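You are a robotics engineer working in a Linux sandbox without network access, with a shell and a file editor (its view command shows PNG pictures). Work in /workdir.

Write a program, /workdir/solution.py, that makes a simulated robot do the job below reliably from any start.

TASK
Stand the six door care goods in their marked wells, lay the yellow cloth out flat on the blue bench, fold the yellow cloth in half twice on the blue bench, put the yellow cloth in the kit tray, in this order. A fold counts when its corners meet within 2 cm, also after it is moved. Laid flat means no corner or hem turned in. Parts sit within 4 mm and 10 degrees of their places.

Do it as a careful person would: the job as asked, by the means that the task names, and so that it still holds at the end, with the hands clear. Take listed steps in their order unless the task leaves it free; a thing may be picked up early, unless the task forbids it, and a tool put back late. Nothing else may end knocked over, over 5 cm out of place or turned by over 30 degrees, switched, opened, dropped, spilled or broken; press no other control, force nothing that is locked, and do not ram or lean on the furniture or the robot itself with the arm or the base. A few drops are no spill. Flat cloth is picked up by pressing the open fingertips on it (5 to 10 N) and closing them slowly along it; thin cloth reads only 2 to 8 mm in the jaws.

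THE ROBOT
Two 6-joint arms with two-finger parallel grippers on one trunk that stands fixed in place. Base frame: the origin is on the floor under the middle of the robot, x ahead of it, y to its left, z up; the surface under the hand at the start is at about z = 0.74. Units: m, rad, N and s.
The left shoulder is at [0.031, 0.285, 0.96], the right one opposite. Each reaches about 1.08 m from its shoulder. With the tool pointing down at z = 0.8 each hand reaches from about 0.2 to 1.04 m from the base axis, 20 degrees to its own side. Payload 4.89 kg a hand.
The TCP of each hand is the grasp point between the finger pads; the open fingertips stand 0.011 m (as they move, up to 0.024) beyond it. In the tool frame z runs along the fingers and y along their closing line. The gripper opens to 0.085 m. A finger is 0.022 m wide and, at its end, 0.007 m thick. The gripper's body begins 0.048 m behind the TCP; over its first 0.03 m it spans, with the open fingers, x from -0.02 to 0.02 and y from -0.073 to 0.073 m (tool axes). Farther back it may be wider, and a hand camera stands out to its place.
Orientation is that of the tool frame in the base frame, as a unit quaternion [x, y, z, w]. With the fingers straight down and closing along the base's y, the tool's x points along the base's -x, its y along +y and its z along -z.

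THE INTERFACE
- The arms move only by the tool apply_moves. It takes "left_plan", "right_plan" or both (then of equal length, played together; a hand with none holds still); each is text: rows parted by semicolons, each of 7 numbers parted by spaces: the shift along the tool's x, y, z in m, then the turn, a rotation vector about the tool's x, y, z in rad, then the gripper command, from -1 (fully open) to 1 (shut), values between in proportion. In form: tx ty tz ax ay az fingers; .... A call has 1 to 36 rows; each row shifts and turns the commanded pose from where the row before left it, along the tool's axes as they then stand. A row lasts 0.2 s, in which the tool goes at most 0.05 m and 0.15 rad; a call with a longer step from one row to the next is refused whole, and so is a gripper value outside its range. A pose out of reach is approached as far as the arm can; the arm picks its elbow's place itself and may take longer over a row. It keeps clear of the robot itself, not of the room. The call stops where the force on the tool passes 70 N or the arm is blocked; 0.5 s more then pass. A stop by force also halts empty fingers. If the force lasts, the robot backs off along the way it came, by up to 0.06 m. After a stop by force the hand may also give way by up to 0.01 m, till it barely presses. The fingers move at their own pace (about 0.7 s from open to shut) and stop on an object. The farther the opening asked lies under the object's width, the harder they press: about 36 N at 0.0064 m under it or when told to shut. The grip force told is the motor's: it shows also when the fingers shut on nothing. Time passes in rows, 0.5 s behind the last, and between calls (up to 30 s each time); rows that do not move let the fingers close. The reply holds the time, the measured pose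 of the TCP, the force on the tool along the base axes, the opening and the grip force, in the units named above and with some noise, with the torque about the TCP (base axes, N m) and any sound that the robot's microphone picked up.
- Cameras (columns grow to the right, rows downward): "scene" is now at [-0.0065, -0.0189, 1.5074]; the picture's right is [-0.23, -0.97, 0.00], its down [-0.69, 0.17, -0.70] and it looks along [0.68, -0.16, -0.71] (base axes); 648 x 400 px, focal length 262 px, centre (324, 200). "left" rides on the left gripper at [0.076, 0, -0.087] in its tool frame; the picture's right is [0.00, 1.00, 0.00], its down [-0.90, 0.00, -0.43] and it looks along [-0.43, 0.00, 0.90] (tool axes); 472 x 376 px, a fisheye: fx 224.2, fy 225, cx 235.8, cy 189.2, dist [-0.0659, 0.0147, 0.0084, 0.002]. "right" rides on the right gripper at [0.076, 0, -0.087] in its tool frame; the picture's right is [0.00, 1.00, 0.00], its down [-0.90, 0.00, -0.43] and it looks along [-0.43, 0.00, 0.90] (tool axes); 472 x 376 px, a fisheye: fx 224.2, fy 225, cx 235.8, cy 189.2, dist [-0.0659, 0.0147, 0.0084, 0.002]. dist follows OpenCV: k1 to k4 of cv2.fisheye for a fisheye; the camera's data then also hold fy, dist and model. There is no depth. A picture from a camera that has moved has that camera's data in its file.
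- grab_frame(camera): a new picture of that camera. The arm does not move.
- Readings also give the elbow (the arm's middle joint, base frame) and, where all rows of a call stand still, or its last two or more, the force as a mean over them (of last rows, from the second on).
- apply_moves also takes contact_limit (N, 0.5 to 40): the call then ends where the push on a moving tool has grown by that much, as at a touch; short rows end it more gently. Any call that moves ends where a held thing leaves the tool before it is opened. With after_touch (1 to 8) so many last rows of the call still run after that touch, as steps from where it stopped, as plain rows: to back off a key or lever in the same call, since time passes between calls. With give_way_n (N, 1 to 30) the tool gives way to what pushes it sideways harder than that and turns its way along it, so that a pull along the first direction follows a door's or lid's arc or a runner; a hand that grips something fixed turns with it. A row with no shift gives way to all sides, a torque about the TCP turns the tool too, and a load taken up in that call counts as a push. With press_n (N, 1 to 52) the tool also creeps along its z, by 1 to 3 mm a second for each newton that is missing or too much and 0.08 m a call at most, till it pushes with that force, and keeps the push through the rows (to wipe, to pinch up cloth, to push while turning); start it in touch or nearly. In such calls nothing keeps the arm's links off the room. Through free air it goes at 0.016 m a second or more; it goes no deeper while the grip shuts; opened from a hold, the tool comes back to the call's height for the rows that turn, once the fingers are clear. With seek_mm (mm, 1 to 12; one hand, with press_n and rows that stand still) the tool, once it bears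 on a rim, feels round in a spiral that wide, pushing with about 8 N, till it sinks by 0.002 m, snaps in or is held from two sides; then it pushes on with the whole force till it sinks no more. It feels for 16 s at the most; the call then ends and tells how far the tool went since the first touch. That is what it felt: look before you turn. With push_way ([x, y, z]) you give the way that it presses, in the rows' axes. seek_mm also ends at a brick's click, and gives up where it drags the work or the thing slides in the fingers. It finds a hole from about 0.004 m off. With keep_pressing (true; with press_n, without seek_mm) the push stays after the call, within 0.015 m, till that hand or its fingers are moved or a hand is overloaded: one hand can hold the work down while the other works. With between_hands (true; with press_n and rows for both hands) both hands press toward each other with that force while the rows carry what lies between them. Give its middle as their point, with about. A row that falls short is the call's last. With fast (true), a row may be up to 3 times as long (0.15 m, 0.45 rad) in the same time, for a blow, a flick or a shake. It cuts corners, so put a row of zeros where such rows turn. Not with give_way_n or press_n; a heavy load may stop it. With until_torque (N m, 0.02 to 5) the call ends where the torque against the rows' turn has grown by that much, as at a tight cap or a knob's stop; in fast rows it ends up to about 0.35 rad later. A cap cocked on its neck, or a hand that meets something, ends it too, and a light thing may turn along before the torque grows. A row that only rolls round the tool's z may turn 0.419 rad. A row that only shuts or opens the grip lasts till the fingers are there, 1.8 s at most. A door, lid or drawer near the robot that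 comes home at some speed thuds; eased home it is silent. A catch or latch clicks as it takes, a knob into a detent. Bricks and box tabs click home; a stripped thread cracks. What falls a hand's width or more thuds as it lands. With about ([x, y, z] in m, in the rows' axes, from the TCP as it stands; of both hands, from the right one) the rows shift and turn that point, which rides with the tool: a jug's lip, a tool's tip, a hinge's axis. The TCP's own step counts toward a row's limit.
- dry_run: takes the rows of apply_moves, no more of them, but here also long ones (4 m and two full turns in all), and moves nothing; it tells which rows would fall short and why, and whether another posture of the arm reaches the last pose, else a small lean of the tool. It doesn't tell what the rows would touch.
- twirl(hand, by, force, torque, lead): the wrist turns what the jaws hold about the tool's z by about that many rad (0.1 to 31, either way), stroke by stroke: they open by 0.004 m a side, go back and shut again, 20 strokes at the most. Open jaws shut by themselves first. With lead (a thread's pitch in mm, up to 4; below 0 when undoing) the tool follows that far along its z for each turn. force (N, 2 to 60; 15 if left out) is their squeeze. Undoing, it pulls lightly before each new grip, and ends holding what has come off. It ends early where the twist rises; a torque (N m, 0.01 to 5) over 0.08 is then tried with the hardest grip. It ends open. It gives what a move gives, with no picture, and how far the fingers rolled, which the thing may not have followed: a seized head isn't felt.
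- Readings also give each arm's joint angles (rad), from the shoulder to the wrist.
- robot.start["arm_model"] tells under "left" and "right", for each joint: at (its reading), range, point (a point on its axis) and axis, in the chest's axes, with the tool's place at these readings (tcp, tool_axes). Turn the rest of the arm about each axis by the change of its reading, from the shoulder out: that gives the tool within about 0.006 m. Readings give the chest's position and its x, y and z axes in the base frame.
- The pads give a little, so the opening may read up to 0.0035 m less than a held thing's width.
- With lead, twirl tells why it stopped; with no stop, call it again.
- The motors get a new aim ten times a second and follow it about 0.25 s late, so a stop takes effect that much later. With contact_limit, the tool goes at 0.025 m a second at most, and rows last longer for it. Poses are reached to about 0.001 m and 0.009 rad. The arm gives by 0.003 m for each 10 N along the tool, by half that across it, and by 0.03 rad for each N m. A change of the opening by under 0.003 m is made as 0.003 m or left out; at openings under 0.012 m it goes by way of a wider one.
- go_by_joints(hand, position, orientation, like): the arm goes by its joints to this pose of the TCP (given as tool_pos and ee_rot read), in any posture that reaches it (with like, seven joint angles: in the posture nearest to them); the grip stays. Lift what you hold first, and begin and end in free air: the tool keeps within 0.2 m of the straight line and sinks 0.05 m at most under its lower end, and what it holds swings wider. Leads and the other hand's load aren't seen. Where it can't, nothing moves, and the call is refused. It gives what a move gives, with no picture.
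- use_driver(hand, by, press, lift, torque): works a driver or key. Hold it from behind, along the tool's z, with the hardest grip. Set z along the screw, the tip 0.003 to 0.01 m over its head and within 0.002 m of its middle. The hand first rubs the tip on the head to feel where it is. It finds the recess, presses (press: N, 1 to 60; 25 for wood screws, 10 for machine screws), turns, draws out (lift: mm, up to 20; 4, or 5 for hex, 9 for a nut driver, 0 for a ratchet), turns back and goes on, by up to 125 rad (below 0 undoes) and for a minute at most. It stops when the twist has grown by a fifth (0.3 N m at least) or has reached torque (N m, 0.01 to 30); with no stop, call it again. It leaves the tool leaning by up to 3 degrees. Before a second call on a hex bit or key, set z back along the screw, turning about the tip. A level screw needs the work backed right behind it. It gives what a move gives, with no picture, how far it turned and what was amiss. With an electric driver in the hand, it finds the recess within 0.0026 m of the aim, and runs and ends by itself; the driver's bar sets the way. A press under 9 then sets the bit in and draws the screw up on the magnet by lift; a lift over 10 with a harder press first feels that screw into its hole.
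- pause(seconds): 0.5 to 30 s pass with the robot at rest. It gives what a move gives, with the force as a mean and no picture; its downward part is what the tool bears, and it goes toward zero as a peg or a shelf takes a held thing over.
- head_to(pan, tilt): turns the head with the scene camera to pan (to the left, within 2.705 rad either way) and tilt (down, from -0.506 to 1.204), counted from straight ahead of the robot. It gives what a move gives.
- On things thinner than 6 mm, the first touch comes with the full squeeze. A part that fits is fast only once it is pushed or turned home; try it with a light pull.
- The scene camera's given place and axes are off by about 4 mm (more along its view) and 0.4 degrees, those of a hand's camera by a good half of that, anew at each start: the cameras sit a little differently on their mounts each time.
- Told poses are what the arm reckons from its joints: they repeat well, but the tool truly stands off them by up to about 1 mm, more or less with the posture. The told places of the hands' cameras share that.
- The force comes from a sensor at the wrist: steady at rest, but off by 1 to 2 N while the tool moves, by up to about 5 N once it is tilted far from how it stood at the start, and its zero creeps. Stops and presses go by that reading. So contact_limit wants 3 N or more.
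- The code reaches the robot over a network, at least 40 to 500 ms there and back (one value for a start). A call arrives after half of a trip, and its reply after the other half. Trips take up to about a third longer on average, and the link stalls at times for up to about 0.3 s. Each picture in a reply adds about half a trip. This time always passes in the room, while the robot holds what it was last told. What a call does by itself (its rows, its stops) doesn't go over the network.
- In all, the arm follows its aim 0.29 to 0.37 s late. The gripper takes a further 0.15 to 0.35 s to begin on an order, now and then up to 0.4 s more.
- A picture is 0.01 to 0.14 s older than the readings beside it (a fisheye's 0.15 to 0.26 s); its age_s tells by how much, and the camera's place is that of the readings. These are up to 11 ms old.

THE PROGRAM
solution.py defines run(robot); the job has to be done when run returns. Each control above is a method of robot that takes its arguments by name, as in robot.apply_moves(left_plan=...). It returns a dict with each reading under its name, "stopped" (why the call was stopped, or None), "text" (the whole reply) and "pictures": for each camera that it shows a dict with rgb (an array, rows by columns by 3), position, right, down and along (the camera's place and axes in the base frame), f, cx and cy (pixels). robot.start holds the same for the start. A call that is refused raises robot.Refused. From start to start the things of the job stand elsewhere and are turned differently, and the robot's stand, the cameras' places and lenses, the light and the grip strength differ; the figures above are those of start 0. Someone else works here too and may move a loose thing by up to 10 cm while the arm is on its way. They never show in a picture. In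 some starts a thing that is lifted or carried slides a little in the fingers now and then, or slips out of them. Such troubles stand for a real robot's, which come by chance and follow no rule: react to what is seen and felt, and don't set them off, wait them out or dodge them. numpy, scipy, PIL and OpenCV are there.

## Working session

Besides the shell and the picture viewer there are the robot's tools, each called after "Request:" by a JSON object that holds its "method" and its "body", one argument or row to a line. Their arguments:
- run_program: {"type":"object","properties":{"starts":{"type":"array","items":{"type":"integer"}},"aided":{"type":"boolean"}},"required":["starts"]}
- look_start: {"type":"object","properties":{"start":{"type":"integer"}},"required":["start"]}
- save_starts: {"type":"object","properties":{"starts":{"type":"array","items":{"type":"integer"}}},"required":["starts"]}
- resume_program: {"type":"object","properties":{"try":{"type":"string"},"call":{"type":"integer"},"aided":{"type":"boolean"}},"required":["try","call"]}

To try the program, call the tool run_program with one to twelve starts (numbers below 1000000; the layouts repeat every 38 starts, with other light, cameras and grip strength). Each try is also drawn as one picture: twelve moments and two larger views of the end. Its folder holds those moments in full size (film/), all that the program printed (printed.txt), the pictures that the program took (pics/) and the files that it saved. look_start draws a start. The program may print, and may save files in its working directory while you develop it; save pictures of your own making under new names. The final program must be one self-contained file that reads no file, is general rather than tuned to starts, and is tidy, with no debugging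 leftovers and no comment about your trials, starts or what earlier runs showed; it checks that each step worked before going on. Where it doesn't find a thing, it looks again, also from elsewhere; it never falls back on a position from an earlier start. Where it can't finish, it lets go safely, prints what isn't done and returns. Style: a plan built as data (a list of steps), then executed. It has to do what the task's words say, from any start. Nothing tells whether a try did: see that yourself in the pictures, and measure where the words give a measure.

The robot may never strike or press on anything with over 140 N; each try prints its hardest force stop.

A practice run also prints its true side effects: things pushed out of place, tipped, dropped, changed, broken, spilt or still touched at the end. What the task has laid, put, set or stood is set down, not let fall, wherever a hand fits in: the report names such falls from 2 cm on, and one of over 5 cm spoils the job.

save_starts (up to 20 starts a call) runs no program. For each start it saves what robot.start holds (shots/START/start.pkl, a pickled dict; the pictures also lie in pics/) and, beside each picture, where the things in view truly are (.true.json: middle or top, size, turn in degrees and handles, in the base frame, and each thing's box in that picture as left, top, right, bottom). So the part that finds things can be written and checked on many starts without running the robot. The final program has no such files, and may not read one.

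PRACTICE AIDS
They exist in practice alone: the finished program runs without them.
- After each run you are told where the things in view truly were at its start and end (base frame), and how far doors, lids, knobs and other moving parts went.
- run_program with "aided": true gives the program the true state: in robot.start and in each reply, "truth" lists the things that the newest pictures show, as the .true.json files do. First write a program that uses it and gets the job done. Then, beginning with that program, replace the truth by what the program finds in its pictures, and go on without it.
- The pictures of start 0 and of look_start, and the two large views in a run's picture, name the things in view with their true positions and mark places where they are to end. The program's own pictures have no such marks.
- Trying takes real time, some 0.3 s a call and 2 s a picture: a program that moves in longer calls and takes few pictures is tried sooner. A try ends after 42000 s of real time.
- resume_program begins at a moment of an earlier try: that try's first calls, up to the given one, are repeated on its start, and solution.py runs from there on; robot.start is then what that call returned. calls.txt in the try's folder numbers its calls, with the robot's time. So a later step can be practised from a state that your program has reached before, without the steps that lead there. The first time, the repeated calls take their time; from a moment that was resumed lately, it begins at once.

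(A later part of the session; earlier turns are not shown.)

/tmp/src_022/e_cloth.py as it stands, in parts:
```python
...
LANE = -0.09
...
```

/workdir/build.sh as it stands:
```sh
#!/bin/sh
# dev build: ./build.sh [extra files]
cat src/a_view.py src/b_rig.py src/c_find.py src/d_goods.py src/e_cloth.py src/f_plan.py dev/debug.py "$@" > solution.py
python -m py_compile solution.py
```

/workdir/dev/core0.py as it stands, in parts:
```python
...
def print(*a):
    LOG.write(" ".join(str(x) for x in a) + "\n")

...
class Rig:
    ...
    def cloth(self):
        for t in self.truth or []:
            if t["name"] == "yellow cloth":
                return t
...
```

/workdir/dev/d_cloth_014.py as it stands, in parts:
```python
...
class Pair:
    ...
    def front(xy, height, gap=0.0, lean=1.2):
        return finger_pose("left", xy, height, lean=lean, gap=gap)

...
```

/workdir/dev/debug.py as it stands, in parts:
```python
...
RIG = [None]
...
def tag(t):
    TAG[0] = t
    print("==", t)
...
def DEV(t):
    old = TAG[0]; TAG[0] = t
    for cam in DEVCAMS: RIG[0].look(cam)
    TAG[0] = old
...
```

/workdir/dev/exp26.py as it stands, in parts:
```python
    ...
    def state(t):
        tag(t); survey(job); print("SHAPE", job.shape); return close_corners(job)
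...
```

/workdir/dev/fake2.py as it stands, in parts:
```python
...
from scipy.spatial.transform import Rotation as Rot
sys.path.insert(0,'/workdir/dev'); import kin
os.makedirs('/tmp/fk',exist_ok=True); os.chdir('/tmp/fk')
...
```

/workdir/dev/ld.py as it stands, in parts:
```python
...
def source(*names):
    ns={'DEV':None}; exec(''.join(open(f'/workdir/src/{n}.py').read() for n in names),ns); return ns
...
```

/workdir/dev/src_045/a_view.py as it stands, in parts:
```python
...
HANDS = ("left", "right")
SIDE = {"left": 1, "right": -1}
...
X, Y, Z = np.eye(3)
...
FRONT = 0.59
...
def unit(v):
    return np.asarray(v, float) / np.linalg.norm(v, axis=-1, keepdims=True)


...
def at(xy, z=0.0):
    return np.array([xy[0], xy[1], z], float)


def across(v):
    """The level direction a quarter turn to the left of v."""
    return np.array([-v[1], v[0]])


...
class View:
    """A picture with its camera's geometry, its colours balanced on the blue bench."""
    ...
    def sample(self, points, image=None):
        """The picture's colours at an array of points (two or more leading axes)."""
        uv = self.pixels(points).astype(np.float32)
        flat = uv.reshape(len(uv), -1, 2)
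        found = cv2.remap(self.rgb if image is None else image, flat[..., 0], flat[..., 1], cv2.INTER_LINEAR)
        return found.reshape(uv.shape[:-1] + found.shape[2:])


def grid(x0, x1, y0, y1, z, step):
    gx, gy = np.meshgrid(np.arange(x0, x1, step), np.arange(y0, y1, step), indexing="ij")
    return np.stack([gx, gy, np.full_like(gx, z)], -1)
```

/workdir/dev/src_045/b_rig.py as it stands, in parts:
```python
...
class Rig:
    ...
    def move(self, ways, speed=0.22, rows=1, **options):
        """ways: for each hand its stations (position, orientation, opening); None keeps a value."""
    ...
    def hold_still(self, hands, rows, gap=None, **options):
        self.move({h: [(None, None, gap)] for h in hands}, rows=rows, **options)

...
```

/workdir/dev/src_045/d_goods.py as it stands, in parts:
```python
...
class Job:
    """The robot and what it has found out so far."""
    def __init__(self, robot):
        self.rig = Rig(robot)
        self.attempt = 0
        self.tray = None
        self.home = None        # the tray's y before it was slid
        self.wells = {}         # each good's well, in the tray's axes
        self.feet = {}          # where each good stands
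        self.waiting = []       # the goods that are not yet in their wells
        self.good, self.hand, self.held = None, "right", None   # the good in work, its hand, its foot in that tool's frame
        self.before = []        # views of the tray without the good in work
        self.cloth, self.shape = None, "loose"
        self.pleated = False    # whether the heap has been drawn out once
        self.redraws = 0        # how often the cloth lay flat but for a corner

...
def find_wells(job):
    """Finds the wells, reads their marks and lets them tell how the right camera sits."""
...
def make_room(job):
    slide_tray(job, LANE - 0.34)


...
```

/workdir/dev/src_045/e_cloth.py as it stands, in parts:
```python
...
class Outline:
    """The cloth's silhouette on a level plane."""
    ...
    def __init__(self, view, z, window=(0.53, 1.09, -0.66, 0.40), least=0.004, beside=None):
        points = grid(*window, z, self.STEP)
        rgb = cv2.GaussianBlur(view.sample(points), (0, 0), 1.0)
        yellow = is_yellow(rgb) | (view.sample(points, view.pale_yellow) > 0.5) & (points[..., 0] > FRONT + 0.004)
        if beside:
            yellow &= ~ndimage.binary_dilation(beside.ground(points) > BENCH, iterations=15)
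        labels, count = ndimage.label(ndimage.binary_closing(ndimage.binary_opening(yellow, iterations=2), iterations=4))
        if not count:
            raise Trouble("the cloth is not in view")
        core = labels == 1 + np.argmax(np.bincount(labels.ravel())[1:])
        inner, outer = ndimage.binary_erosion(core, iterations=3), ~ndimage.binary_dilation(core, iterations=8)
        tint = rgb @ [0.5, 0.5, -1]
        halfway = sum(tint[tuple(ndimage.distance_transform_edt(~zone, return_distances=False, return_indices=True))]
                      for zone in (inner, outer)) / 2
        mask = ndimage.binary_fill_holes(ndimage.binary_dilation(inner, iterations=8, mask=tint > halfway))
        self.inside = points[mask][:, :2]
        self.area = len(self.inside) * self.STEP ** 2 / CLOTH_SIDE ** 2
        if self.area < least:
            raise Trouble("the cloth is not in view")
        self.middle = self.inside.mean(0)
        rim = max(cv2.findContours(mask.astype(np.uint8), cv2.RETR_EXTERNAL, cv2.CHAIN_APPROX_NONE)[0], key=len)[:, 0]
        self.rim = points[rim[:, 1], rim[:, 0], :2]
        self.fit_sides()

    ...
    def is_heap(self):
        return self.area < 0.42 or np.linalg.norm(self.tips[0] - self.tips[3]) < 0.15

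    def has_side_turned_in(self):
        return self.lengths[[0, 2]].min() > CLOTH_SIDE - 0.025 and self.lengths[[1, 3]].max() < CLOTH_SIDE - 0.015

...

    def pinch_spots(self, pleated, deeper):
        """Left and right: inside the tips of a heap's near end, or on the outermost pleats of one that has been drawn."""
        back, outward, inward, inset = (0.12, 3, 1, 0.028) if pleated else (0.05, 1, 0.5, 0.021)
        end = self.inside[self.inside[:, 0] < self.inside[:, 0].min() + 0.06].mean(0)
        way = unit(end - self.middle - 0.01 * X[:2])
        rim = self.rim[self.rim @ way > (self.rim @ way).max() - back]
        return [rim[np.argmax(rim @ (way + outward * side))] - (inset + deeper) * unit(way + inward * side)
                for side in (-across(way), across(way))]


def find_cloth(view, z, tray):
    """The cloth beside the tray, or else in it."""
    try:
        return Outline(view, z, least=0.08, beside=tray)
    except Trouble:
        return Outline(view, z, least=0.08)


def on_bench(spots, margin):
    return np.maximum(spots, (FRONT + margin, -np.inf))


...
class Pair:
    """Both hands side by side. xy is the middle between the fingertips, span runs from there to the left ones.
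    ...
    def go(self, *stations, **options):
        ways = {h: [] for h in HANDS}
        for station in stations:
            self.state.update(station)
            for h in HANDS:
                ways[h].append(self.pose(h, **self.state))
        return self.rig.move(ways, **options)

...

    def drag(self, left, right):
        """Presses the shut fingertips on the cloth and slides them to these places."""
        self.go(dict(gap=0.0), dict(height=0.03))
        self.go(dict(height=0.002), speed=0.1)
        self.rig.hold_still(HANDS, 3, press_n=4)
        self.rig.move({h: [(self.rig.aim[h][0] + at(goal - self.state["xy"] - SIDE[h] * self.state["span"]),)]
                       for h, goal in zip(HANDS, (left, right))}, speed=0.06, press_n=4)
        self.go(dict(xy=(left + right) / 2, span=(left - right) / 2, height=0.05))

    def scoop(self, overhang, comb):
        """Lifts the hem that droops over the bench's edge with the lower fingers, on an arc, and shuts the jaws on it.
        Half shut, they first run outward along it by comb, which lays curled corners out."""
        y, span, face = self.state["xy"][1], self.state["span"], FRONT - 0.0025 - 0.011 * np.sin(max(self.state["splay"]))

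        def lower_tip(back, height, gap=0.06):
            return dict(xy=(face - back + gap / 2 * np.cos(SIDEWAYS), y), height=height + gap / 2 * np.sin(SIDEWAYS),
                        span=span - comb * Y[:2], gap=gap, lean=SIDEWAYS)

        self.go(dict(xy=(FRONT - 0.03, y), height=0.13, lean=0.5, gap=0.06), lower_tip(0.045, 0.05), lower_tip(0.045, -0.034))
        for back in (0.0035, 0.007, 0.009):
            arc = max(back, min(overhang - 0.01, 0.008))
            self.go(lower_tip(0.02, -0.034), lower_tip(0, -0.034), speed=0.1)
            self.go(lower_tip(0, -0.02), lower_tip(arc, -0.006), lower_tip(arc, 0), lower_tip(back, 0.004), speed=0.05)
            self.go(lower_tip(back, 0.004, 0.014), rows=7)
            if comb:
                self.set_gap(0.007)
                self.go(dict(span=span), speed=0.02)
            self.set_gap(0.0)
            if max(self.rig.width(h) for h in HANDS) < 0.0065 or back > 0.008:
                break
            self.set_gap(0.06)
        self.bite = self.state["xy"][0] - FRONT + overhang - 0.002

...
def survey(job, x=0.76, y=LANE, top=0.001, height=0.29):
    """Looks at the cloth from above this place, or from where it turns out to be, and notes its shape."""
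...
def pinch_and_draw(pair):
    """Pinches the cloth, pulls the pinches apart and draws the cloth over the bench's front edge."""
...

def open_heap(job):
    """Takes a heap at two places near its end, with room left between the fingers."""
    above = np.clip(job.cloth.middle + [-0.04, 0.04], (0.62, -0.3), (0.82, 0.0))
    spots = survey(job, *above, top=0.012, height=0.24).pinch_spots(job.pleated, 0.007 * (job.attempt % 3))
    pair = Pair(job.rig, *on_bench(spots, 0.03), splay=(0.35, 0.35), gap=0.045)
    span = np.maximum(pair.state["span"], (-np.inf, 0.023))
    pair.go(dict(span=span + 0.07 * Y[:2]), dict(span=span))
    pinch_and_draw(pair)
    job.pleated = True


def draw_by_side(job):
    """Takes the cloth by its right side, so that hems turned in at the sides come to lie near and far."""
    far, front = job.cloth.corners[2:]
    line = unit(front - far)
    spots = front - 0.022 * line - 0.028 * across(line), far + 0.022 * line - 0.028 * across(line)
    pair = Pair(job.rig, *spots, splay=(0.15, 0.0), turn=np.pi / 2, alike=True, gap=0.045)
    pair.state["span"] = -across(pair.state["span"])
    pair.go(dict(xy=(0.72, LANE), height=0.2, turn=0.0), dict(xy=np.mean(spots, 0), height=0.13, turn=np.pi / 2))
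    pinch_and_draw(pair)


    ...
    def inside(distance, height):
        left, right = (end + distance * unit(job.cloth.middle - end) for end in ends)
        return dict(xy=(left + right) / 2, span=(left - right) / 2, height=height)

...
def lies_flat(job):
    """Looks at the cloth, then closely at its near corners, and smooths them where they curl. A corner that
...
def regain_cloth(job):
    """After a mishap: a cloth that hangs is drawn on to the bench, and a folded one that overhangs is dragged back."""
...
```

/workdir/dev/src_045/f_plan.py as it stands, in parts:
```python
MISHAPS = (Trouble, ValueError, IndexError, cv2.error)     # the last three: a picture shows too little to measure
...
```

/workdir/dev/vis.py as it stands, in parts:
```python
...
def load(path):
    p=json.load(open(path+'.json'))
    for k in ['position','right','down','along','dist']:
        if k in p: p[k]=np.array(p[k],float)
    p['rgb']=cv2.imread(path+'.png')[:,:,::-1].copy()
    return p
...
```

View /workdir/pics/m.png

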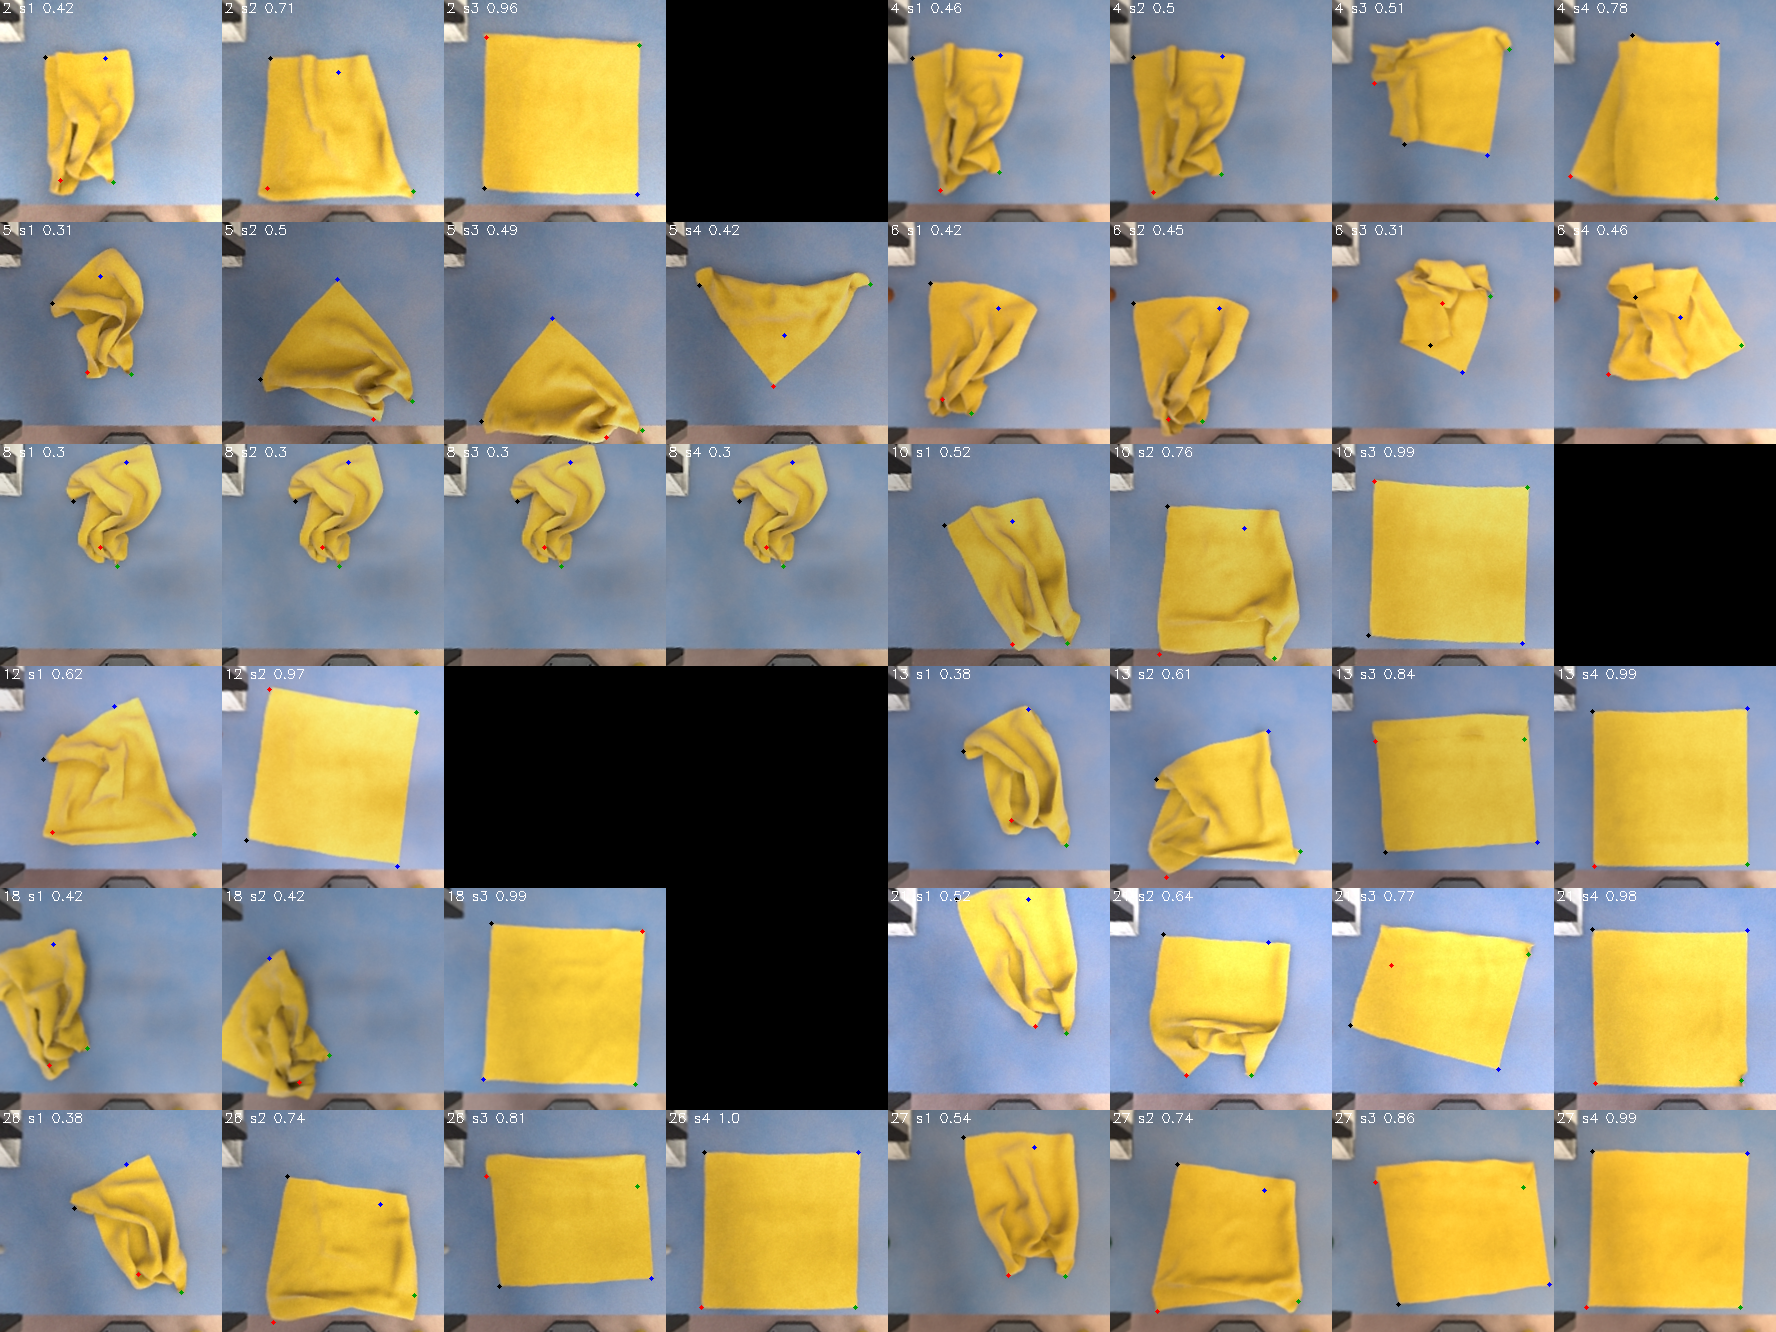

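```bash
cd /workdir; grep -A22 'ACT pull_apart' runs/046_start8/log.txt | cut -c1-260 | head -40; for s in 2 4 5 6 10 12 13; do echo "-- $s"; grep -A12 'ACT pull_apart' runs/046_start$s/log.txt | grep -E "press_n" | cut -c1-230; done
```

```text
ACT pull_apart
  t=61.6 l [0.5999 0.1804 0.9596] e0.6 w=0.0504 g=0.2 F=[-0.3, 0.2, 0.4] r [ 0.8198 -0.0466  0.9801] e0.2 w=0.0853 g=0.1 F=[0.1, -0.2, 0.2]   (2s)
CLOTH g0 [[0.762, -0.021, 0.748], [0.752, -0.105, 0.745], [0.945, -0.111, 0.741], [0.87, -0.01, 0.745]] 0.799 0.3
OUTLINE area 0.286 len [0.0639 0.2003 0.31   0.159 ] blunt [0.0072 0.0035 0.0708 0.0412] waves [0.0265 0.0578 0.0293 0.0369] corners [[0.87, -0.028], [0.934, -0.029], [1.0, -0.218], [0.721, -0.084]]
  t=67.4 l [ 0.7699 -0.0287  0.8019] e1.3 w=0.0000 g=31.1 F=[-0.3, 0.4, 0.4] r [ 0.7747 -0.1136  0.8025] e1.7 w=0.0000 g=31.7 F=[-0.5, 0.4, 0.2]   (5s)
  t=69.1 l [ 0.7692 -0.0264  0.7734] e1.5 w=0.0000 g=30.9 F=[0.3, 0.2, 0.8] r [ 0.7736 -0.1155  0.7723] e0.5 w=0.0000 g=32.5 F=[-0.2, 0.5, 0.3]   (7s)
  t=71.4 l [ 0.7701 -0.0285  0.7671] e6.7 w=0.0000 g=31.1 F=[-0.7, 0.4, 0.5] r [ 0.7736 -0.1127  0.7663] e6.6 w=0.0000 g=31.6 F=[-1.8, -1.4, 6.0] {'press_n': 4}  (12s)
CLOTH gpress [[0.784, -0.062, 0.743], [0.757, -0.09, 0.753], [0.945, -0.111, 0.741], [0.87, -0.01, 0.745]] 0.786 0.3
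  t=77.0 l [0.6745 0.0365 0.7667] e6.4 w=0.0000 g=31.0 F=[6.3, -5.3, 13.7] r [ 0.6759 -0.2159  0.766 ] e6.3 w=0.0000 g=32.5 F=[7.8, 7.6, 18.0] {'press_n': 4}  (9s)
  t=78.7 l [0.6697 0.0441 0.8349] e8.0 w=0.0000 g=30.7 F=[-0.1, -0.5, -0.2] r [ 0.6685 -0.2253  0.8337] e9.7 w=0.0000 g=32.3 F=[-0.4, 0.1, -0.8]   (2s)
== s1
  t=81.1 l [0.5998 0.1799 0.9607] e0.7 w=0.0500 g=0.1 F=[0.5, -0.4, -0.4] r [ 0.7595 -0.0888  1.0298] e1.3 w=0.0853 g=0.1 F=[-0.2, -0.4, -0.2]   (2s)
CLOTH s1 [[0.783, -0.06, 0.741], [0.748, -0.093, 0.75], [0.945, -0.111, 0.741], [0.87, -0.01, 0.745]] 0.787 0.3
OUTLINE area 0.299 len [0.1774 0.2176 0.2773 0.07  ] blunt [0.0135 0.0077 0.0738 0.0008] waves [0.0211 0.0059 0.0316 0.0055] corners [[0.758, -0.028], [0.935, -0.015], [1.006, -0.221], [0.757, -0.098]]
== g1
ACT pull_apart
  t=85.3 l [0.6003 0.1799 0.9597] e0.4 w=0.0500 g=0.1 F=[-0.1, -0.1, 0.0] r [ 0.8199 -0.0482  0.9794] e0.8 w=0.0853 g=0.0 F=[0.3, 0.0, 0.2]   (2s)
CLOTH g1 [[0.783, -0.06, 0.741], [0.748, -0.093, 0.75], [0.945, -0.111, 0.741], [0.87, -0.01, 0.745]] 0.787 0.3
OUTLINE area 0.283 len [0.1753 0.2063 0.2683 0.0699] blunt [0.0139 0.0051 0.0732 0.0003] waves [0.0247 0.0572 0.0327 0.0059] corners [[0.759, -0.031], [0.934, -0.025], [0.999, -0.221], [0.759, -0.101]]
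  t=90.5 l [0.8894 0.0605 0.8945] e119.6 w=0.0000 g=32.1 F=[-0.5, 0.5, 0.1] r [ 0.7826 -0.1747  0.8926] e114.2 w=0.0000 g=29.1 F=[-1.2, 0.8, 0.4]  {'left hand out of reach, approached as far as the arm can': 'row 8 (row 8: joint 3 at its end (1 is at the shoul
TROUBLE a hand fell short of its aim
  t=93.6 l [0.6005 0.1819 0.9597] e2.0 w=0.0504 g=0.0 F=[0.3, -0.3, 0.0] r [ 0.6997 -0.0897  1.03  ] e0.4 w=0.0853 g=0.1 F=[-0.2, -0.3, -0.5]   (3s)
CLOTH g1 [[0.783, -0.06, 0.741], [0.748, -0.093, 0.75], [0.945, -0.111, 0.741], [0.87, -0.01, 0.745]] 0.787 0.3
OUTLINE area 0.296 len [0.1756 0.218  0.2763 0.0701] blunt [0.0142 0.0061 0.0731 0.001 ] waves [0.0212 0.0043 0.0298 0.057 ] corners [[0.759, -0.027], [0.934, -0.014], [1.007, -0.219], [0.759, -0.097]]
== s2
  t=97.5 l [0.5999 0.1798 0.9601] e0.2 w=0.0504 g=0.1 F=[0.2, 0.0, 0.0] r [ 0.7601 -0.0905  1.0296] e0.6 w=0.0853 g=0.1 F=[-0.1, -0.2, 0.5]   (1s)
CLOTH s2 [[0.783, -0.06, 0.741], [0.748, -0.093, 0.75], [0.945, -0.111, 0.741], [0.87, -0.01, 0.745]] 0.787 0.3
OUTLINE area 0.299 len [0.1784 0.2128 0.2749 0.0721] blunt [0.0147 0.0068 0.0716 0.0004] waves [0.0225 0.0065 0.0305 0.0061] corners [[0.758, -0.026], [0.937, -0.017], [1.005, -0.219], [0.758, -0.098]]
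== g2
ACT open_heap
  t=101.6 l [0.5997 0.18   0.96  ] e0.3 w=0.0504 g=0.2 F=[0.0, 0.1, -0.2] r [ 0.8195 -0.0486  0.9802] e0.6 w=0.0853 g=0.0 F=[0.0, -0.5, 0.3]   (2s)
CLOTH g2 [[0.783, -0.06, 0.741], [0.748, -0.093, 0.75], [0.945, -0.111, 0.741], [0.87, -0.01, 0.745]] 0.787 0.3
OUTLINE area 0.283 len [0.1739 0.2077 0.2683 0.0689] blunt [0.0132 0.0054 0.0731 0.0006] waves [0.0239 0.005  0.0314 0.0055] corners [[0.759, -0.031], [0.933, -0.024], [0.998, -0.221], [0.758, -0.1]]
  t=106.7 l [0.8877 0.0532 0.8929] e80.9 w=0.0443 g=0.0 F=[-0.4, -0.1, 0.1] r [ 0.7886 -0.1654  0.8902] e70.0 w=0.0446 g=0.1 F=[-0.5, 1.4, 1.0]  {'left hand out of reach, approached as far as the arm can': 'row 8 (row 8: joint 3 at its end (1 is at the shoulde
TROUBLE a hand fell short of its aim
  t=109.9 l [0.6005 0.1805 0.96  ] e0.7 w=0.0504 g=0.0 F=[0.5, -0.4, 0.0] r [ 0.7001 -0.0899  1.0296] e0.4 w=0.0853 g=0.1 F=[0.3, -0.7, -0.1]   (2s)
CLOTH g2 [[0.783, -0.06, 0.741], [0.748, -0.093, 0.75], [0.945, -0.111, 0.741], [0.87, -0.01, 0.745]] 0.787 0.3
OUTLINE area 0.296 len [0.1769 0.2164 0.2748 0.0694] blunt [0.0139 0.0065 0.0717 0.0009] waves [0.0205 0.0045 0.0288 0.055 ] corners [[0.758, -0.028], [0.935, -0.014], [1.007, -0.218], [0.76, -0.098]]
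-- 2
  t=67.2 l [ 0.7095 -0.0337  0.7675] e5.2 w=0.0000 g=16.6 F=[-1.2, 0.8, 4.0] r [ 0.7172 -0.1121  0.7674] e5.3 w=0.0000 g=13.3 F=[0.3, -0.1, 1.9] {'press_n': 4}  (10s)
  t=72.0 l [0.6328 0.0376 0.7669] e4.1 w=0.0000 g=16.7 F=[2.7, -1.8, 12.0] r [ 0.6342 -0.2162  0.7663] e5.8 w=0.0000 g=13.0 F=[3.8, 7.6, 15.7] {'press_n': 4}  (22s)
  t=88.0 l [0.6357 0.017  0.7675] e6.2 w=0.0000 g=16.6 F=[-0.2, 0.2, 3.9] r [ 0.6573 -0.0757  0.7682] e4.4 w=0.0000 g=16.2 F=[-1.2, 0.0, 3.1] {'press_n': 4}  (10s)
  t=93.1 l [0.6288 0.0391 0.7673] e2.0 w=0.0000 g=16.2 F=[0.9, -2.8, 7.3] r [ 0.6317 -0.2167  0.7678] e4.6 w=0.0000 g=16.5 F=[-0.3, 4.9, 17.1] {'press_n': 4}  (20s)
-- 4
  t=73.9 l [0.732  0.0316 0.7665] e6.7 w=0.0000 g=32.1 F=[-0.7, 1.2, 5.4] r [ 0.7316 -0.0534  0.7696] e3.7 w=0.0000 g=22.8 F=[-0.1, -1.2, 0.9] {'press_n': 4}  (12s)
  t=80.7 l [0.6314 0.04   0.7664] e1.1 w=0.0000 g=32.0 F=[2.1, 0.6, 3.4] r [ 0.6341 -0.2159  0.766 ] e7.3 w=0.0000 g=22.4 F=[5.1, 8.1, 17.3] {'press_n': 4}  (21s)
  t=99.8 l [0.6361 0.014  0.7673] e6.8 w=0.0000 g=27.9 F=[-1.1, 1.1, 4.5] r [ 0.6784 -0.0719  0.7693] e3.2 w=0.0000 g=32.1 F=[0.3, -1.4, 1.3] {'press_n': 4}  (11s)
  t=106.0 l [0.628  0.0384 0.7669] e1.8 w=0.0000 g=28.5 F=[1.8, -1.8, 7.8] r [ 0.6336 -0.215   0.7663] e7.3 w=0.0000 g=32.3 F=[2.3, 7.8, 14.6] {'press_n': 4}  (18s)
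-- 5
  t=59.3 l [ 0.7097 -0.039   0.7656] e7.8 w=0.0000 g=32.0 F=[-1.8, 2.7, 6.0] r [ 0.727  -0.1154  0.7679] e5.0 w=0.0000 g=28.4 F=[0.5, 0.0, 1.3] {'press_n': 4}  (11s)
  t=63.9 l [0.6332 0.0359 0.766 ] e5.8 w=0.0000 g=32.1 F=[7.4, -6.0, 15.4] r [ 0.6337 -0.2176  0.7659] e5.1 w=0.0000 g=28.6 F=[4.1, 6.4, 12.8] {'press_n': 4}  (11s)
  t=79.2 l [0.822  0.0143 0.7676] e5.4 w=0.0000 g=32.4 F=[1.0, 0.3, 5.0] r [ 0.723  -0.1107  0.7677] e5.0 w=0.0000 g=29.5 F=[-0.4, -0.7, 2.3] {'press_n': 4}  (9s)
  t=84.0 l [0.6751 0.0408 0.7676] e0.7 w=0.0000 g=32.0 F=[0.7, -0.5, 1.2] r [ 0.6711 -0.2176  0.7673] e4.4 w=0.0000 g=29.0 F=[1.4, 3.0, 15.6] {'press_n': 4}  (23s)
-- 6
  t=68.9 l [0.7224 0.0239 0.7678] e5.2 w=0.0000 g=26.6 F=[-0.9, 1.4, 4.5] r [ 0.6918 -0.037   0.7692] e3.8 w=0.0000 g=27.3 F=[0.1, -0.4, 0.4] {'press_n': 4}  (13s)
  t=75.2 l [0.6325 0.0406 0.768 ] e0.3 w=0.0000 g=26.5 F=[0.2, 0.3, 1.8] r [ 0.6329 -0.2127  0.7661] e10.3 w=0.0000 g=27.3 F=[3.8, 12.2, 23.6] {'press_n': 4}  (24s)
  t=93.6 l [0.6725 0.0362 0.7677] e5.5 w=0.0000 g=24.7 F=[-0.8, -0.3, 0.6] r [ 0.6466 -0.0339  0.7698] e4.0 w=0.0000 g=27.3 F=[-0.2, -1.2, 0.9] {'press_n': 4}  (12s)
  t=99.7 l [0.6311 0.0405 0.7665] e1.8 w=0.0000 g=24.9 F=[-0.2, 0.8, 3.3] r [ 0.6309 -0.2123  0.766 ] e10.9 w=0.0000 g=27.2 F=[-0.3, 13.9, 25.8] {'press_n': 4}  (22s)
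-- 10
  t=58.3 l [0.7282 0.0133 0.7692] e4.0 w=0.0000 g=23.1 F=[-0.4, 0.7, 0.8] r [ 0.7291 -0.0729  0.7679] e4.7 w=0.0000 g=25.4 F=[-0.2, -0.3, 0.9] {'press_n': 4}  (10s)
  t=63.3 l [0.6304 0.0402 0.7662] e3.4 w=0.0000 g=22.5 F=[2.7, -1.2, 5.5] r [ 0.6318 -0.2172  0.767 ] e4.6 w=0.0000 g=25.8 F=[2.4, 3.8, 18.6] {'press_n': 4}  (17s)
  t=78.3 l [ 0.6204 -0.1088  0.77  ] e2.9 w=0.0000 g=25.7 F=[-0.2, 1.1, 0.8] r [ 0.6635 -0.2119  0.7687] e4.2 w=0.0000 g=24.6 F=[0.7, 0.0, 1.4] {'press_n': 4}  (9s)
  t=82.9 l [0.6312 0.0352 0.7669] e8.2 w=0.0000 g=25.7 F=[-0.3, -4.1, 20.2] r [ 0.6331 -0.221   0.7672] e1.5 w=0.0000 g=24.7 F=[0.3, 0.0, 2.7] {'press_n': 4}  (16s)
-- 12
  t=67.4 l [ 0.7831 -0.0125  0.7677] e5.7 w=0.0000 g=16.6 F=[-0.4, 0.7, 3.7] r [ 0.7647 -0.0892  0.7671] e6.4 w=0.0000 g=17.2 F=[-0.9, -0.8, 5.1] {'press_n': 4}  (11s)
  t=72.9 l [0.6765 0.04   0.7671] e1.3 w=0.0000 g=17.1 F=[2.0, -1.9, 7.6] r [ 0.6738 -0.2156  0.7669] e5.0 w=0.0000 g=17.5 F=[2.7, 2.9, 19.5] {'press_n': 4}  (21s)
-- 13
  t=58.1 l [ 0.7553 -0.0367  0.7699] e3.3 w=0.0000 g=16.9 F=[-0.8, -0.3, 1.2] r [ 0.7621 -0.1147  0.7664] e6.3 w=0.0000 g=17.6 F=[0.7, -1.5, 4.9] {'press_n': 4}  (11s)
  t=62.7 l [0.6608 0.038  0.7661] e6.9 w=0.0000 g=16.8 F=[5.0, -4.5, 13.3] r [ 0.6611 -0.2166  0.7663] e4.0 w=0.0000 g=17.1 F=[2.3, 2.0, 14.1] {'press_n': 4}  (15s)
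  t=77.4 l [ 0.6947 -0.0943  0.7699] e2.6 w=0.0000 g=16.9 F=[0.0, 1.1, 1.9] r [ 0.6717 -0.1978  0.7667] e6.5 w=0.0000 g=16.8 F=[-1.1, -1.9, 6.4] {'press_n': 4}  (10s)
  t=82.0 l [0.6332 0.0333 0.7665] e9.2 w=0.0000 g=17.1 F=[3.3, -9.9, 19.0] r [ 0.6307 -0.2188  0.7668] e2.0 w=0.0000 g=16.4 F=[1.5, 2.0, 7.7] {'press_n': 4}  (19s)
```

```bash
cd /workdir; export OMP_NUM_THREADS=1; cat dev/raw.py; python dev/raw.py 0.8 5 $(for s in 2 4 5 6 8 10 12 13 26 27; do ls runs/046_start$s/d*gpress* | head -1; done)
```

```text
import sys,pickle,glob,numpy as np,cv2
# raw.py scale per file... : montage of raw pictures (pkl or png) -> pics/m.png
s=float(sys.argv[1]); per=int(sys.argv[2]); ims=[]
for f in sys.argv[3:]:
    im=pickle.load(open(f,'rb'))['rgb'][...,:3][...,::-1].copy() if f.endswith('pkl') else cv2.imread(f)
    im=cv2.resize(im,(int(472*s),int(376*s)),interpolation=cv2.INTER_AREA if s<1 else cv2.INTER_CUBIC)
    cv2.putText(im,f.split('start')[-1][:28],(3,14),0,.45,(0,255,255),1); ims.append(im)
while len(ims)%per: ims.append(0*ims[0])
cv2.imwrite('/workdir/pics/m.png',np.vstack([np.hstack(ims[i:i+per]) for i in range(0,len(ims),per)]))
```

```bash
cd /workdir; for s in 2 4 10 12 13 26 27; do echo "-- $s"; grep -A8 'ACT draw_out' runs/046_start$s/log.txt | grep -E "press_n" | cut -c1-230; done
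```

```text
-- 2
  t=104.9 l [0.6384 0.0414 0.765 ] e1.4 w=0.0000 g=17.5 F=[-1.0, 0.7, 7.1] r [ 0.6348 -0.2103  0.7653] e0.5 w=0.0000 g=17.7 F=[-0.4, -0.3, 3.4] {'press_n': 4}  (7s)
  t=106.4 l [0.6052 0.0417 0.7651] e0.7 w=0.0000 g=17.5 F=[1.3, -0.8, 4.2] r [ 0.6037 -0.2104  0.7653] e0.1 w=0.0000 g=18.1 F=[0.7, -0.2, 3.9] {'press_n': 4}  (9s)
-- 4
  t=173.3 l [ 0.7494 -0.0007  0.7675] e0.1 w=0.0000 g=28.9 F=[-0.1, 0.7, 2.8] r [ 0.72   -0.1634  0.7669] e0.1 w=0.0000 g=28.4 F=[-1.2, -0.9, 5.7] {'press_n': 4}  (6s)
  t=177.0 l [0.6043 0.0037 0.7674] e1.1 w=0.0000 g=28.5 F=[1.1, 0.3, 2.8] r [ 0.6037 -0.1626  0.767 ] e0.3 w=0.0000 g=28.7 F=[1.4, -0.7, 4.4] {'press_n': 4}  (15s)
  t=224.5 l [0.671  0.0706 0.7652] e1.3 w=0.0000 g=28.4 F=[-1.2, 1.2, 5.6] r [ 0.6298 -0.1636  0.765 ] e0.3 w=0.0000 g=32.7 F=[-1.2, -0.3, 4.9] {'press_n': 4}  (7s)
  t=226.8 l [0.6043 0.0491 0.7651] e1.0 w=0.0000 g=28.2 F=[1.5, 0.3, 4.4] r [ 0.6047 -0.1895  0.7653] e0.3 w=0.0000 g=31.9 F=[0.8, 1.3, 4.1] {'press_n': 4}  (11s)
-- 10
  t=94.1 l [0.6196 0.0167 0.7649] e1.4 w=0.0000 g=23.4 F=[-1.6, 0.6, 6.8] r [ 0.6021 -0.169   0.7665] e0.4 w=0.0000 g=24.0 F=[-0.9, 0.4, 3.9] {'press_n': 4}  (9s)
  t=95.3 l [0.6053 0.0179 0.7648] e1.2 w=0.0000 g=23.4 F=[1.4, 0.2, 2.9] r [ 0.6042 -0.1691  0.766 ] e0.7 w=0.0000 g=23.6 F=[-0.9, 0.4, 3.0] {'press_n': 4}  (8s)
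-- 12
  t=85.0 l [0.6849 0.0337 0.7651] e1.4 w=0.0000 g=18.1 F=[-2.1, 0.3, 5.8] r [ 0.6881 -0.2175  0.7648] e1.3 w=0.0000 g=17.9 F=[-1.9, -0.4, 5.8] {'press_n': 4}  (6s)
  t=87.3 l [0.604  0.0333 0.7648] e0.6 w=0.0000 g=18.7 F=[0.5, -0.7, 2.6] r [ 0.6044 -0.2175  0.765 ] e0.2 w=0.0000 g=18.1 F=[0.7, -0.2, 4.1] {'press_n': 4}  (12s)
-- 13
  t=92.7 l [0.6306 0.0235 0.7651] e1.2 w=0.0000 g=16.8 F=[-1.2, 0.1, 5.6] r [ 0.6356 -0.202   0.765 ] e1.6 w=0.0000 g=15.6 F=[-1.4, -0.6, 6.0] {'press_n': 4}  (6s)
  t=94.1 l [0.6046 0.0239 0.7648] e0.6 w=0.0000 g=16.8 F=[1.1, 0.3, 4.1] r [ 0.6054 -0.2024  0.7651] e0.6 w=0.0000 g=15.4 F=[0.8, 0.2, 4.1] {'press_n': 4}  (8s)
  t=141.6 l [0.6563 0.0155 0.7652] e0.9 w=0.0000 g=17.1 F=[-0.5, 0.8, 6.0] r [ 0.6742 -0.2388  0.7643] e2.1 w=0.0000 g=16.0 F=[-1.6, -0.6, 6.7] {'press_n': 4}  (5s)
  t=143.5 l [0.6054 0.0231 0.7652] e1.1 w=0.0000 g=17.0 F=[1.1, -0.2, 4.2] r [ 0.6044 -0.2316  0.7646] e0.6 w=0.0000 g=15.5 F=[1.2, 0.3, 4.7] {'press_n': 4}  (10s)
-- 26
  t=108.2 l [0.6183 0.0213 0.7653] e0.9 w=0.0000 g=16.9 F=[0.0, -0.1, 5.2] r [ 0.6137 -0.2113  0.7654] e1.3 w=0.0000 g=16.1 F=[-0.9, 0.1, 6.2] {'press_n': 4}  (8s)
  t=109.5 l [0.605  0.0211 0.7656] e0.5 w=0.0000 g=17.0 F=[0.1, -0.1, 2.8] r [ 0.605  -0.2113  0.7655] e0.6 w=0.0000 g=15.8 F=[1.2, 0.0, 4.4] {'press_n': 4}  (8s)
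  t=157.5 l [0.6804 0.0092 0.7653] e0.4 w=0.0000 g=15.3 F=[0.0, 0.0, 3.3] r [ 0.6904 -0.2434  0.7647] e1.3 w=0.0000 g=15.5 F=[-1.4, -0.2, 6.7] {'press_n': 4}  (4s)
  t=160.0 l [0.6048 0.0225 0.7652] e0.2 w=0.0000 g=15.1 F=[1.4, -0.4, 3.3] r [ 0.604  -0.2309  0.7647] e0.5 w=0.0000 g=15.2 F=[1.4, -0.5, 4.1] {'press_n': 4}  (8s)
-- 27
  t=100.3 l [0.6303 0.0241 0.7652] e1.3 w=0.0000 g=22.4 F=[-1.3, -0.1, 4.2] r [ 0.6281 -0.2021  0.7664] e0.2 w=0.0000 g=22.8 F=[0.1, 0.1, 3.1] {'press_n': 4}  (7s)
  t=101.7 l [0.6056 0.0244 0.765 ] e1.2 w=0.0000 g=22.6 F=[0.7, -1.1, 2.9] r [ 0.6053 -0.2016  0.766 ] e1.5 w=0.0000 g=22.7 F=[1.7, 0.0, 4.0] {'press_n': 4}  (7s)
  t=145.9 l [ 0.6481 -0.0122  0.7649] e0.9 w=0.0000 g=22.6 F=[-1.4, 0.5, 5.7] r [ 0.6771 -0.2625  0.7651] e0.8 w=0.0000 g=21.9 F=[-0.3, -0.1, 4.4] {'press_n': 4}  (3s)
  t=148.1 l [0.6043 0.0225 0.7652] e1.2 w=0.0000 g=22.3 F=[0.9, -0.9, 3.2] r [ 0.6051 -0.2309  0.7652] e1.2 w=0.0000 g=22.6 F=[1.4, -1.1, 3.2] {'press_n': 4}  (9s)
```

View /workdir/pics/m.png

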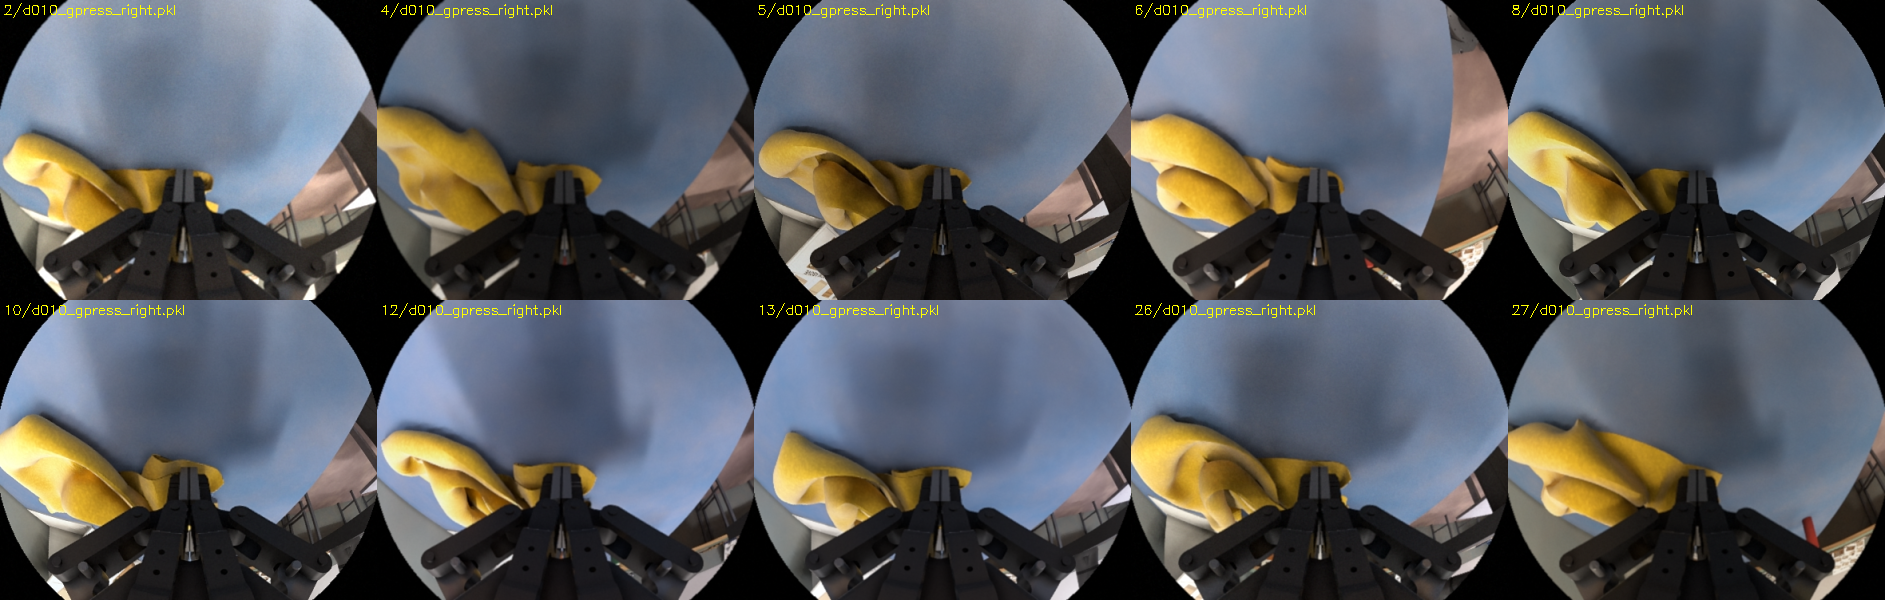

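```bash
cd /workdir
python - <<'E'
import re
p='/workdir/src/e_cloth.py'; s=open(p).read()
s=s.replace('''        self.inside = points[mask][:, :2]
''','''        self.inside, self.depths = points[mask][:, :2], ndimage.distance_transform_edt(mask)[mask] * self.STEP
''')
a=s.index('    def pinch_spots'); b=s.index('def find_cloth')
s=s[:a]+'''    def end_spots(self, inset):
        """Left and right: the outermost places of a heap's near end that lie this far inside it and clear of the leaflet."""
        x, y = self.inside.T
        inner = self.inside[(self.depths > inset) & (x < np.interp(y, (-0.05, 0, 0.08), (0.92, 0.85, 0.79)))]
        way = unit(inner[inner[:, 0] < inner[:, 0].min() + 0.04].mean(0) - self.middle - 0.05 * X[:2])
        end = inner[inner @ way > (inner @ way).max() - 0.05]
        return np.array([end[np.argmax(end @ (way + 1.5 * side))] for side in (-across(way), across(way))])


'''+s[b:]
s=s.replace('''        self.go(dict(height=0.002), speed=0.1)
        self.rig.hold_still(HANDS, 3, press_n=4)
''','''        self.go(dict(height=0.002), speed=0.1)
        self.rig.hold_still(HANDS, 3, press_n=4)
''')
a=s.index('def open_heap'); b=s.index('def draw_by_side')
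s=s[:a]+'''def reach_over_heap(job, inset, gap):
    """Brings the hands over two places near a heap's end, with room left between the fingers."""
    above = np.clip(job.cloth.middle + [-0.04, 0.04], (0.62, -0.3), (0.82, 0.0))
    spots = survey(job, *above, top=0.012, height=0.24).end_spots(inset + 0.003 * (job.pulls % 3))
    pair = Pair(job.rig, *on_bench(spots, 0.02), splay=(0.35, 0.35), gap=gap)
    xy, span = pair.state["xy"], np.maximum(pair.state["span"] - 0.01 * Y[:2], (-np.inf, 0.016))
    pair.go(dict(xy=np.minimum(xy, (0.75, np.inf)), span=(span[1] + 0.07) * Y[:2]), dict(xy=xy, span=span))
    job.pulls += 1
    return pair


def pull_apart(job):
    """Drags the two sides of a heap's near end apart and toward the bench's front."""
    pair = reach_over_heap(job, 0.014, 0.0)
    x = max(FRONT + 0.06, pair.state["xy"][0] - 0.1)
    pair.drag(np.array([x, LANE + 0.115]), np.array([x, LANE - 0.115]), height=0.006, rows=7)


def open_heap(job):
    pair = reach_over_heap(job, 0.014, 0.045)
    pair.go(dict(span=np.maximum(pair.state["span"] + 0.007 * Y[:2], (-np.inf, 0.023))))
    pinch_and_draw(pair)


'''+s[b:]
a=s.index('    def drag('); b=s.index('    def scoop')
s=s[:a]+'''    def drag(self, left, right, height=0.002, rows=3):
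        """Presses the shut fingertips on the cloth and slides them to these places."""
        self.go(dict(gap=0.0), dict(height=0.03))
        self.go(dict(height=height), speed=0.1)
        press = dict(press_n=4, push_way=(-self.rig.aim["right"][1][2]).round(3).tolist())
        self.rig.hold_still(HANDS, rows, **press)
        if DEV and rows > 3: DEV("gpress")
        self.rig.move({h: [(self.rig.aim[h][0] + at(goal - self.state["xy"] - SIDE[h] * self.state["span"]),)]
                       for h, goal in zip(HANDS, (left, right))}, speed=0.06, **press)
        self.go(dict(xy=(left + right) / 2, span=(left - right) / 2, height=0.05))

'''+s[b:]
open(p,'w').write(s)
p='/workdir/src/d_goods.py'; s=open(p).read()
s=s.replace("        self.pleated = False    # whether the heap has been drawn out once\n","        self.pulls = 0          # how often the cloth was taken as a heap\n")
open(p,'w').write(s)
E
cat > dev/exp30.py <<'E'


def cloth_test(robot):
    job = Job(robot)
    tag("wells"); find_wells(job); make_room(job)
    job.attempt = 0
    for k in range(9):
        try:
            tag(f"s{k}")
            if lies_flat(job):
                print("FLAT after", k); break
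            job.redraws += job.shape == "flat"
            tag(f"g{k}")
            if job.cloth.is_heap():
                act = pull_apart if job.pulls % 5 < 4 else open_heap
            else:
                act = draw_by_side if job.cloth.has_side_turned_in() else draw_out
            print("ACT", act.__name__)
            act(job)
        except MISHAPS as e:
            print("TROUBLE", e); job.attempt += 1
            with suppress(*MISHAPS):
                regain_cloth(job)


def run(robot):
    try:
        cloth_test(robot); print("END t", RIG[0].now["t"])
    except Exception:
        print(traceback.format_exc())
E
./build.sh dev/exp30.py
cat > dev/spots.py <<'E'
# spots.py per files: end_spots on pickled looks -> pics/m.png
import sys,pickle,numpy as np,cv2
sys.path.insert(0,'/workdir/dev'); from ld import source
S=type('S',(),source('a_view','b_rig','c_find','d_goods','e_cloth')); ims=[]; per=int(sys.argv[1])
for f in sys.argv[2:]:
    p=pickle.load(open(f,'rb')); v=S.View(p,p['mount']); o=S.Outline(v,.752,least=.08,window=(.53,1.09,-.31,.4))
    x1,y1,st=o.middle[0]+.16,o.middle[1]+.16,.32/200
    im=np.clip(v.sample(S.grid(x1-200*st,x1,y1-200*st,y1,.752,st)),0,255).astype(np.uint8)[:200,:200][::-1,::-1,::-1].copy()
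    for q in o.end_spots(.014): cv2.circle(im,(int((y1-q[1])/st),int((x1-q[0])/st)),3,(0,0,255),-1)
    cv2.putText(im,f.split('start')[-1][:12],(3,13),0,.45,(255,255,255),1); ims.append(im)
while len(ims)%per: ims.append(0*ims[0])
cv2.imwrite('/workdir/pics/m.png',np.vstack([np.hstack(ims[i:i+per]) for i in range(0,len(ims),per)]))
E
export OMP_NUM_THREADS=1; python dev/spots.py 8 $(ls runs/046_start*/d*_g[01]_right.pkl | grep -v "start8/d0[1-9][3-9]" | head -32)
```

```text
(no output)
```

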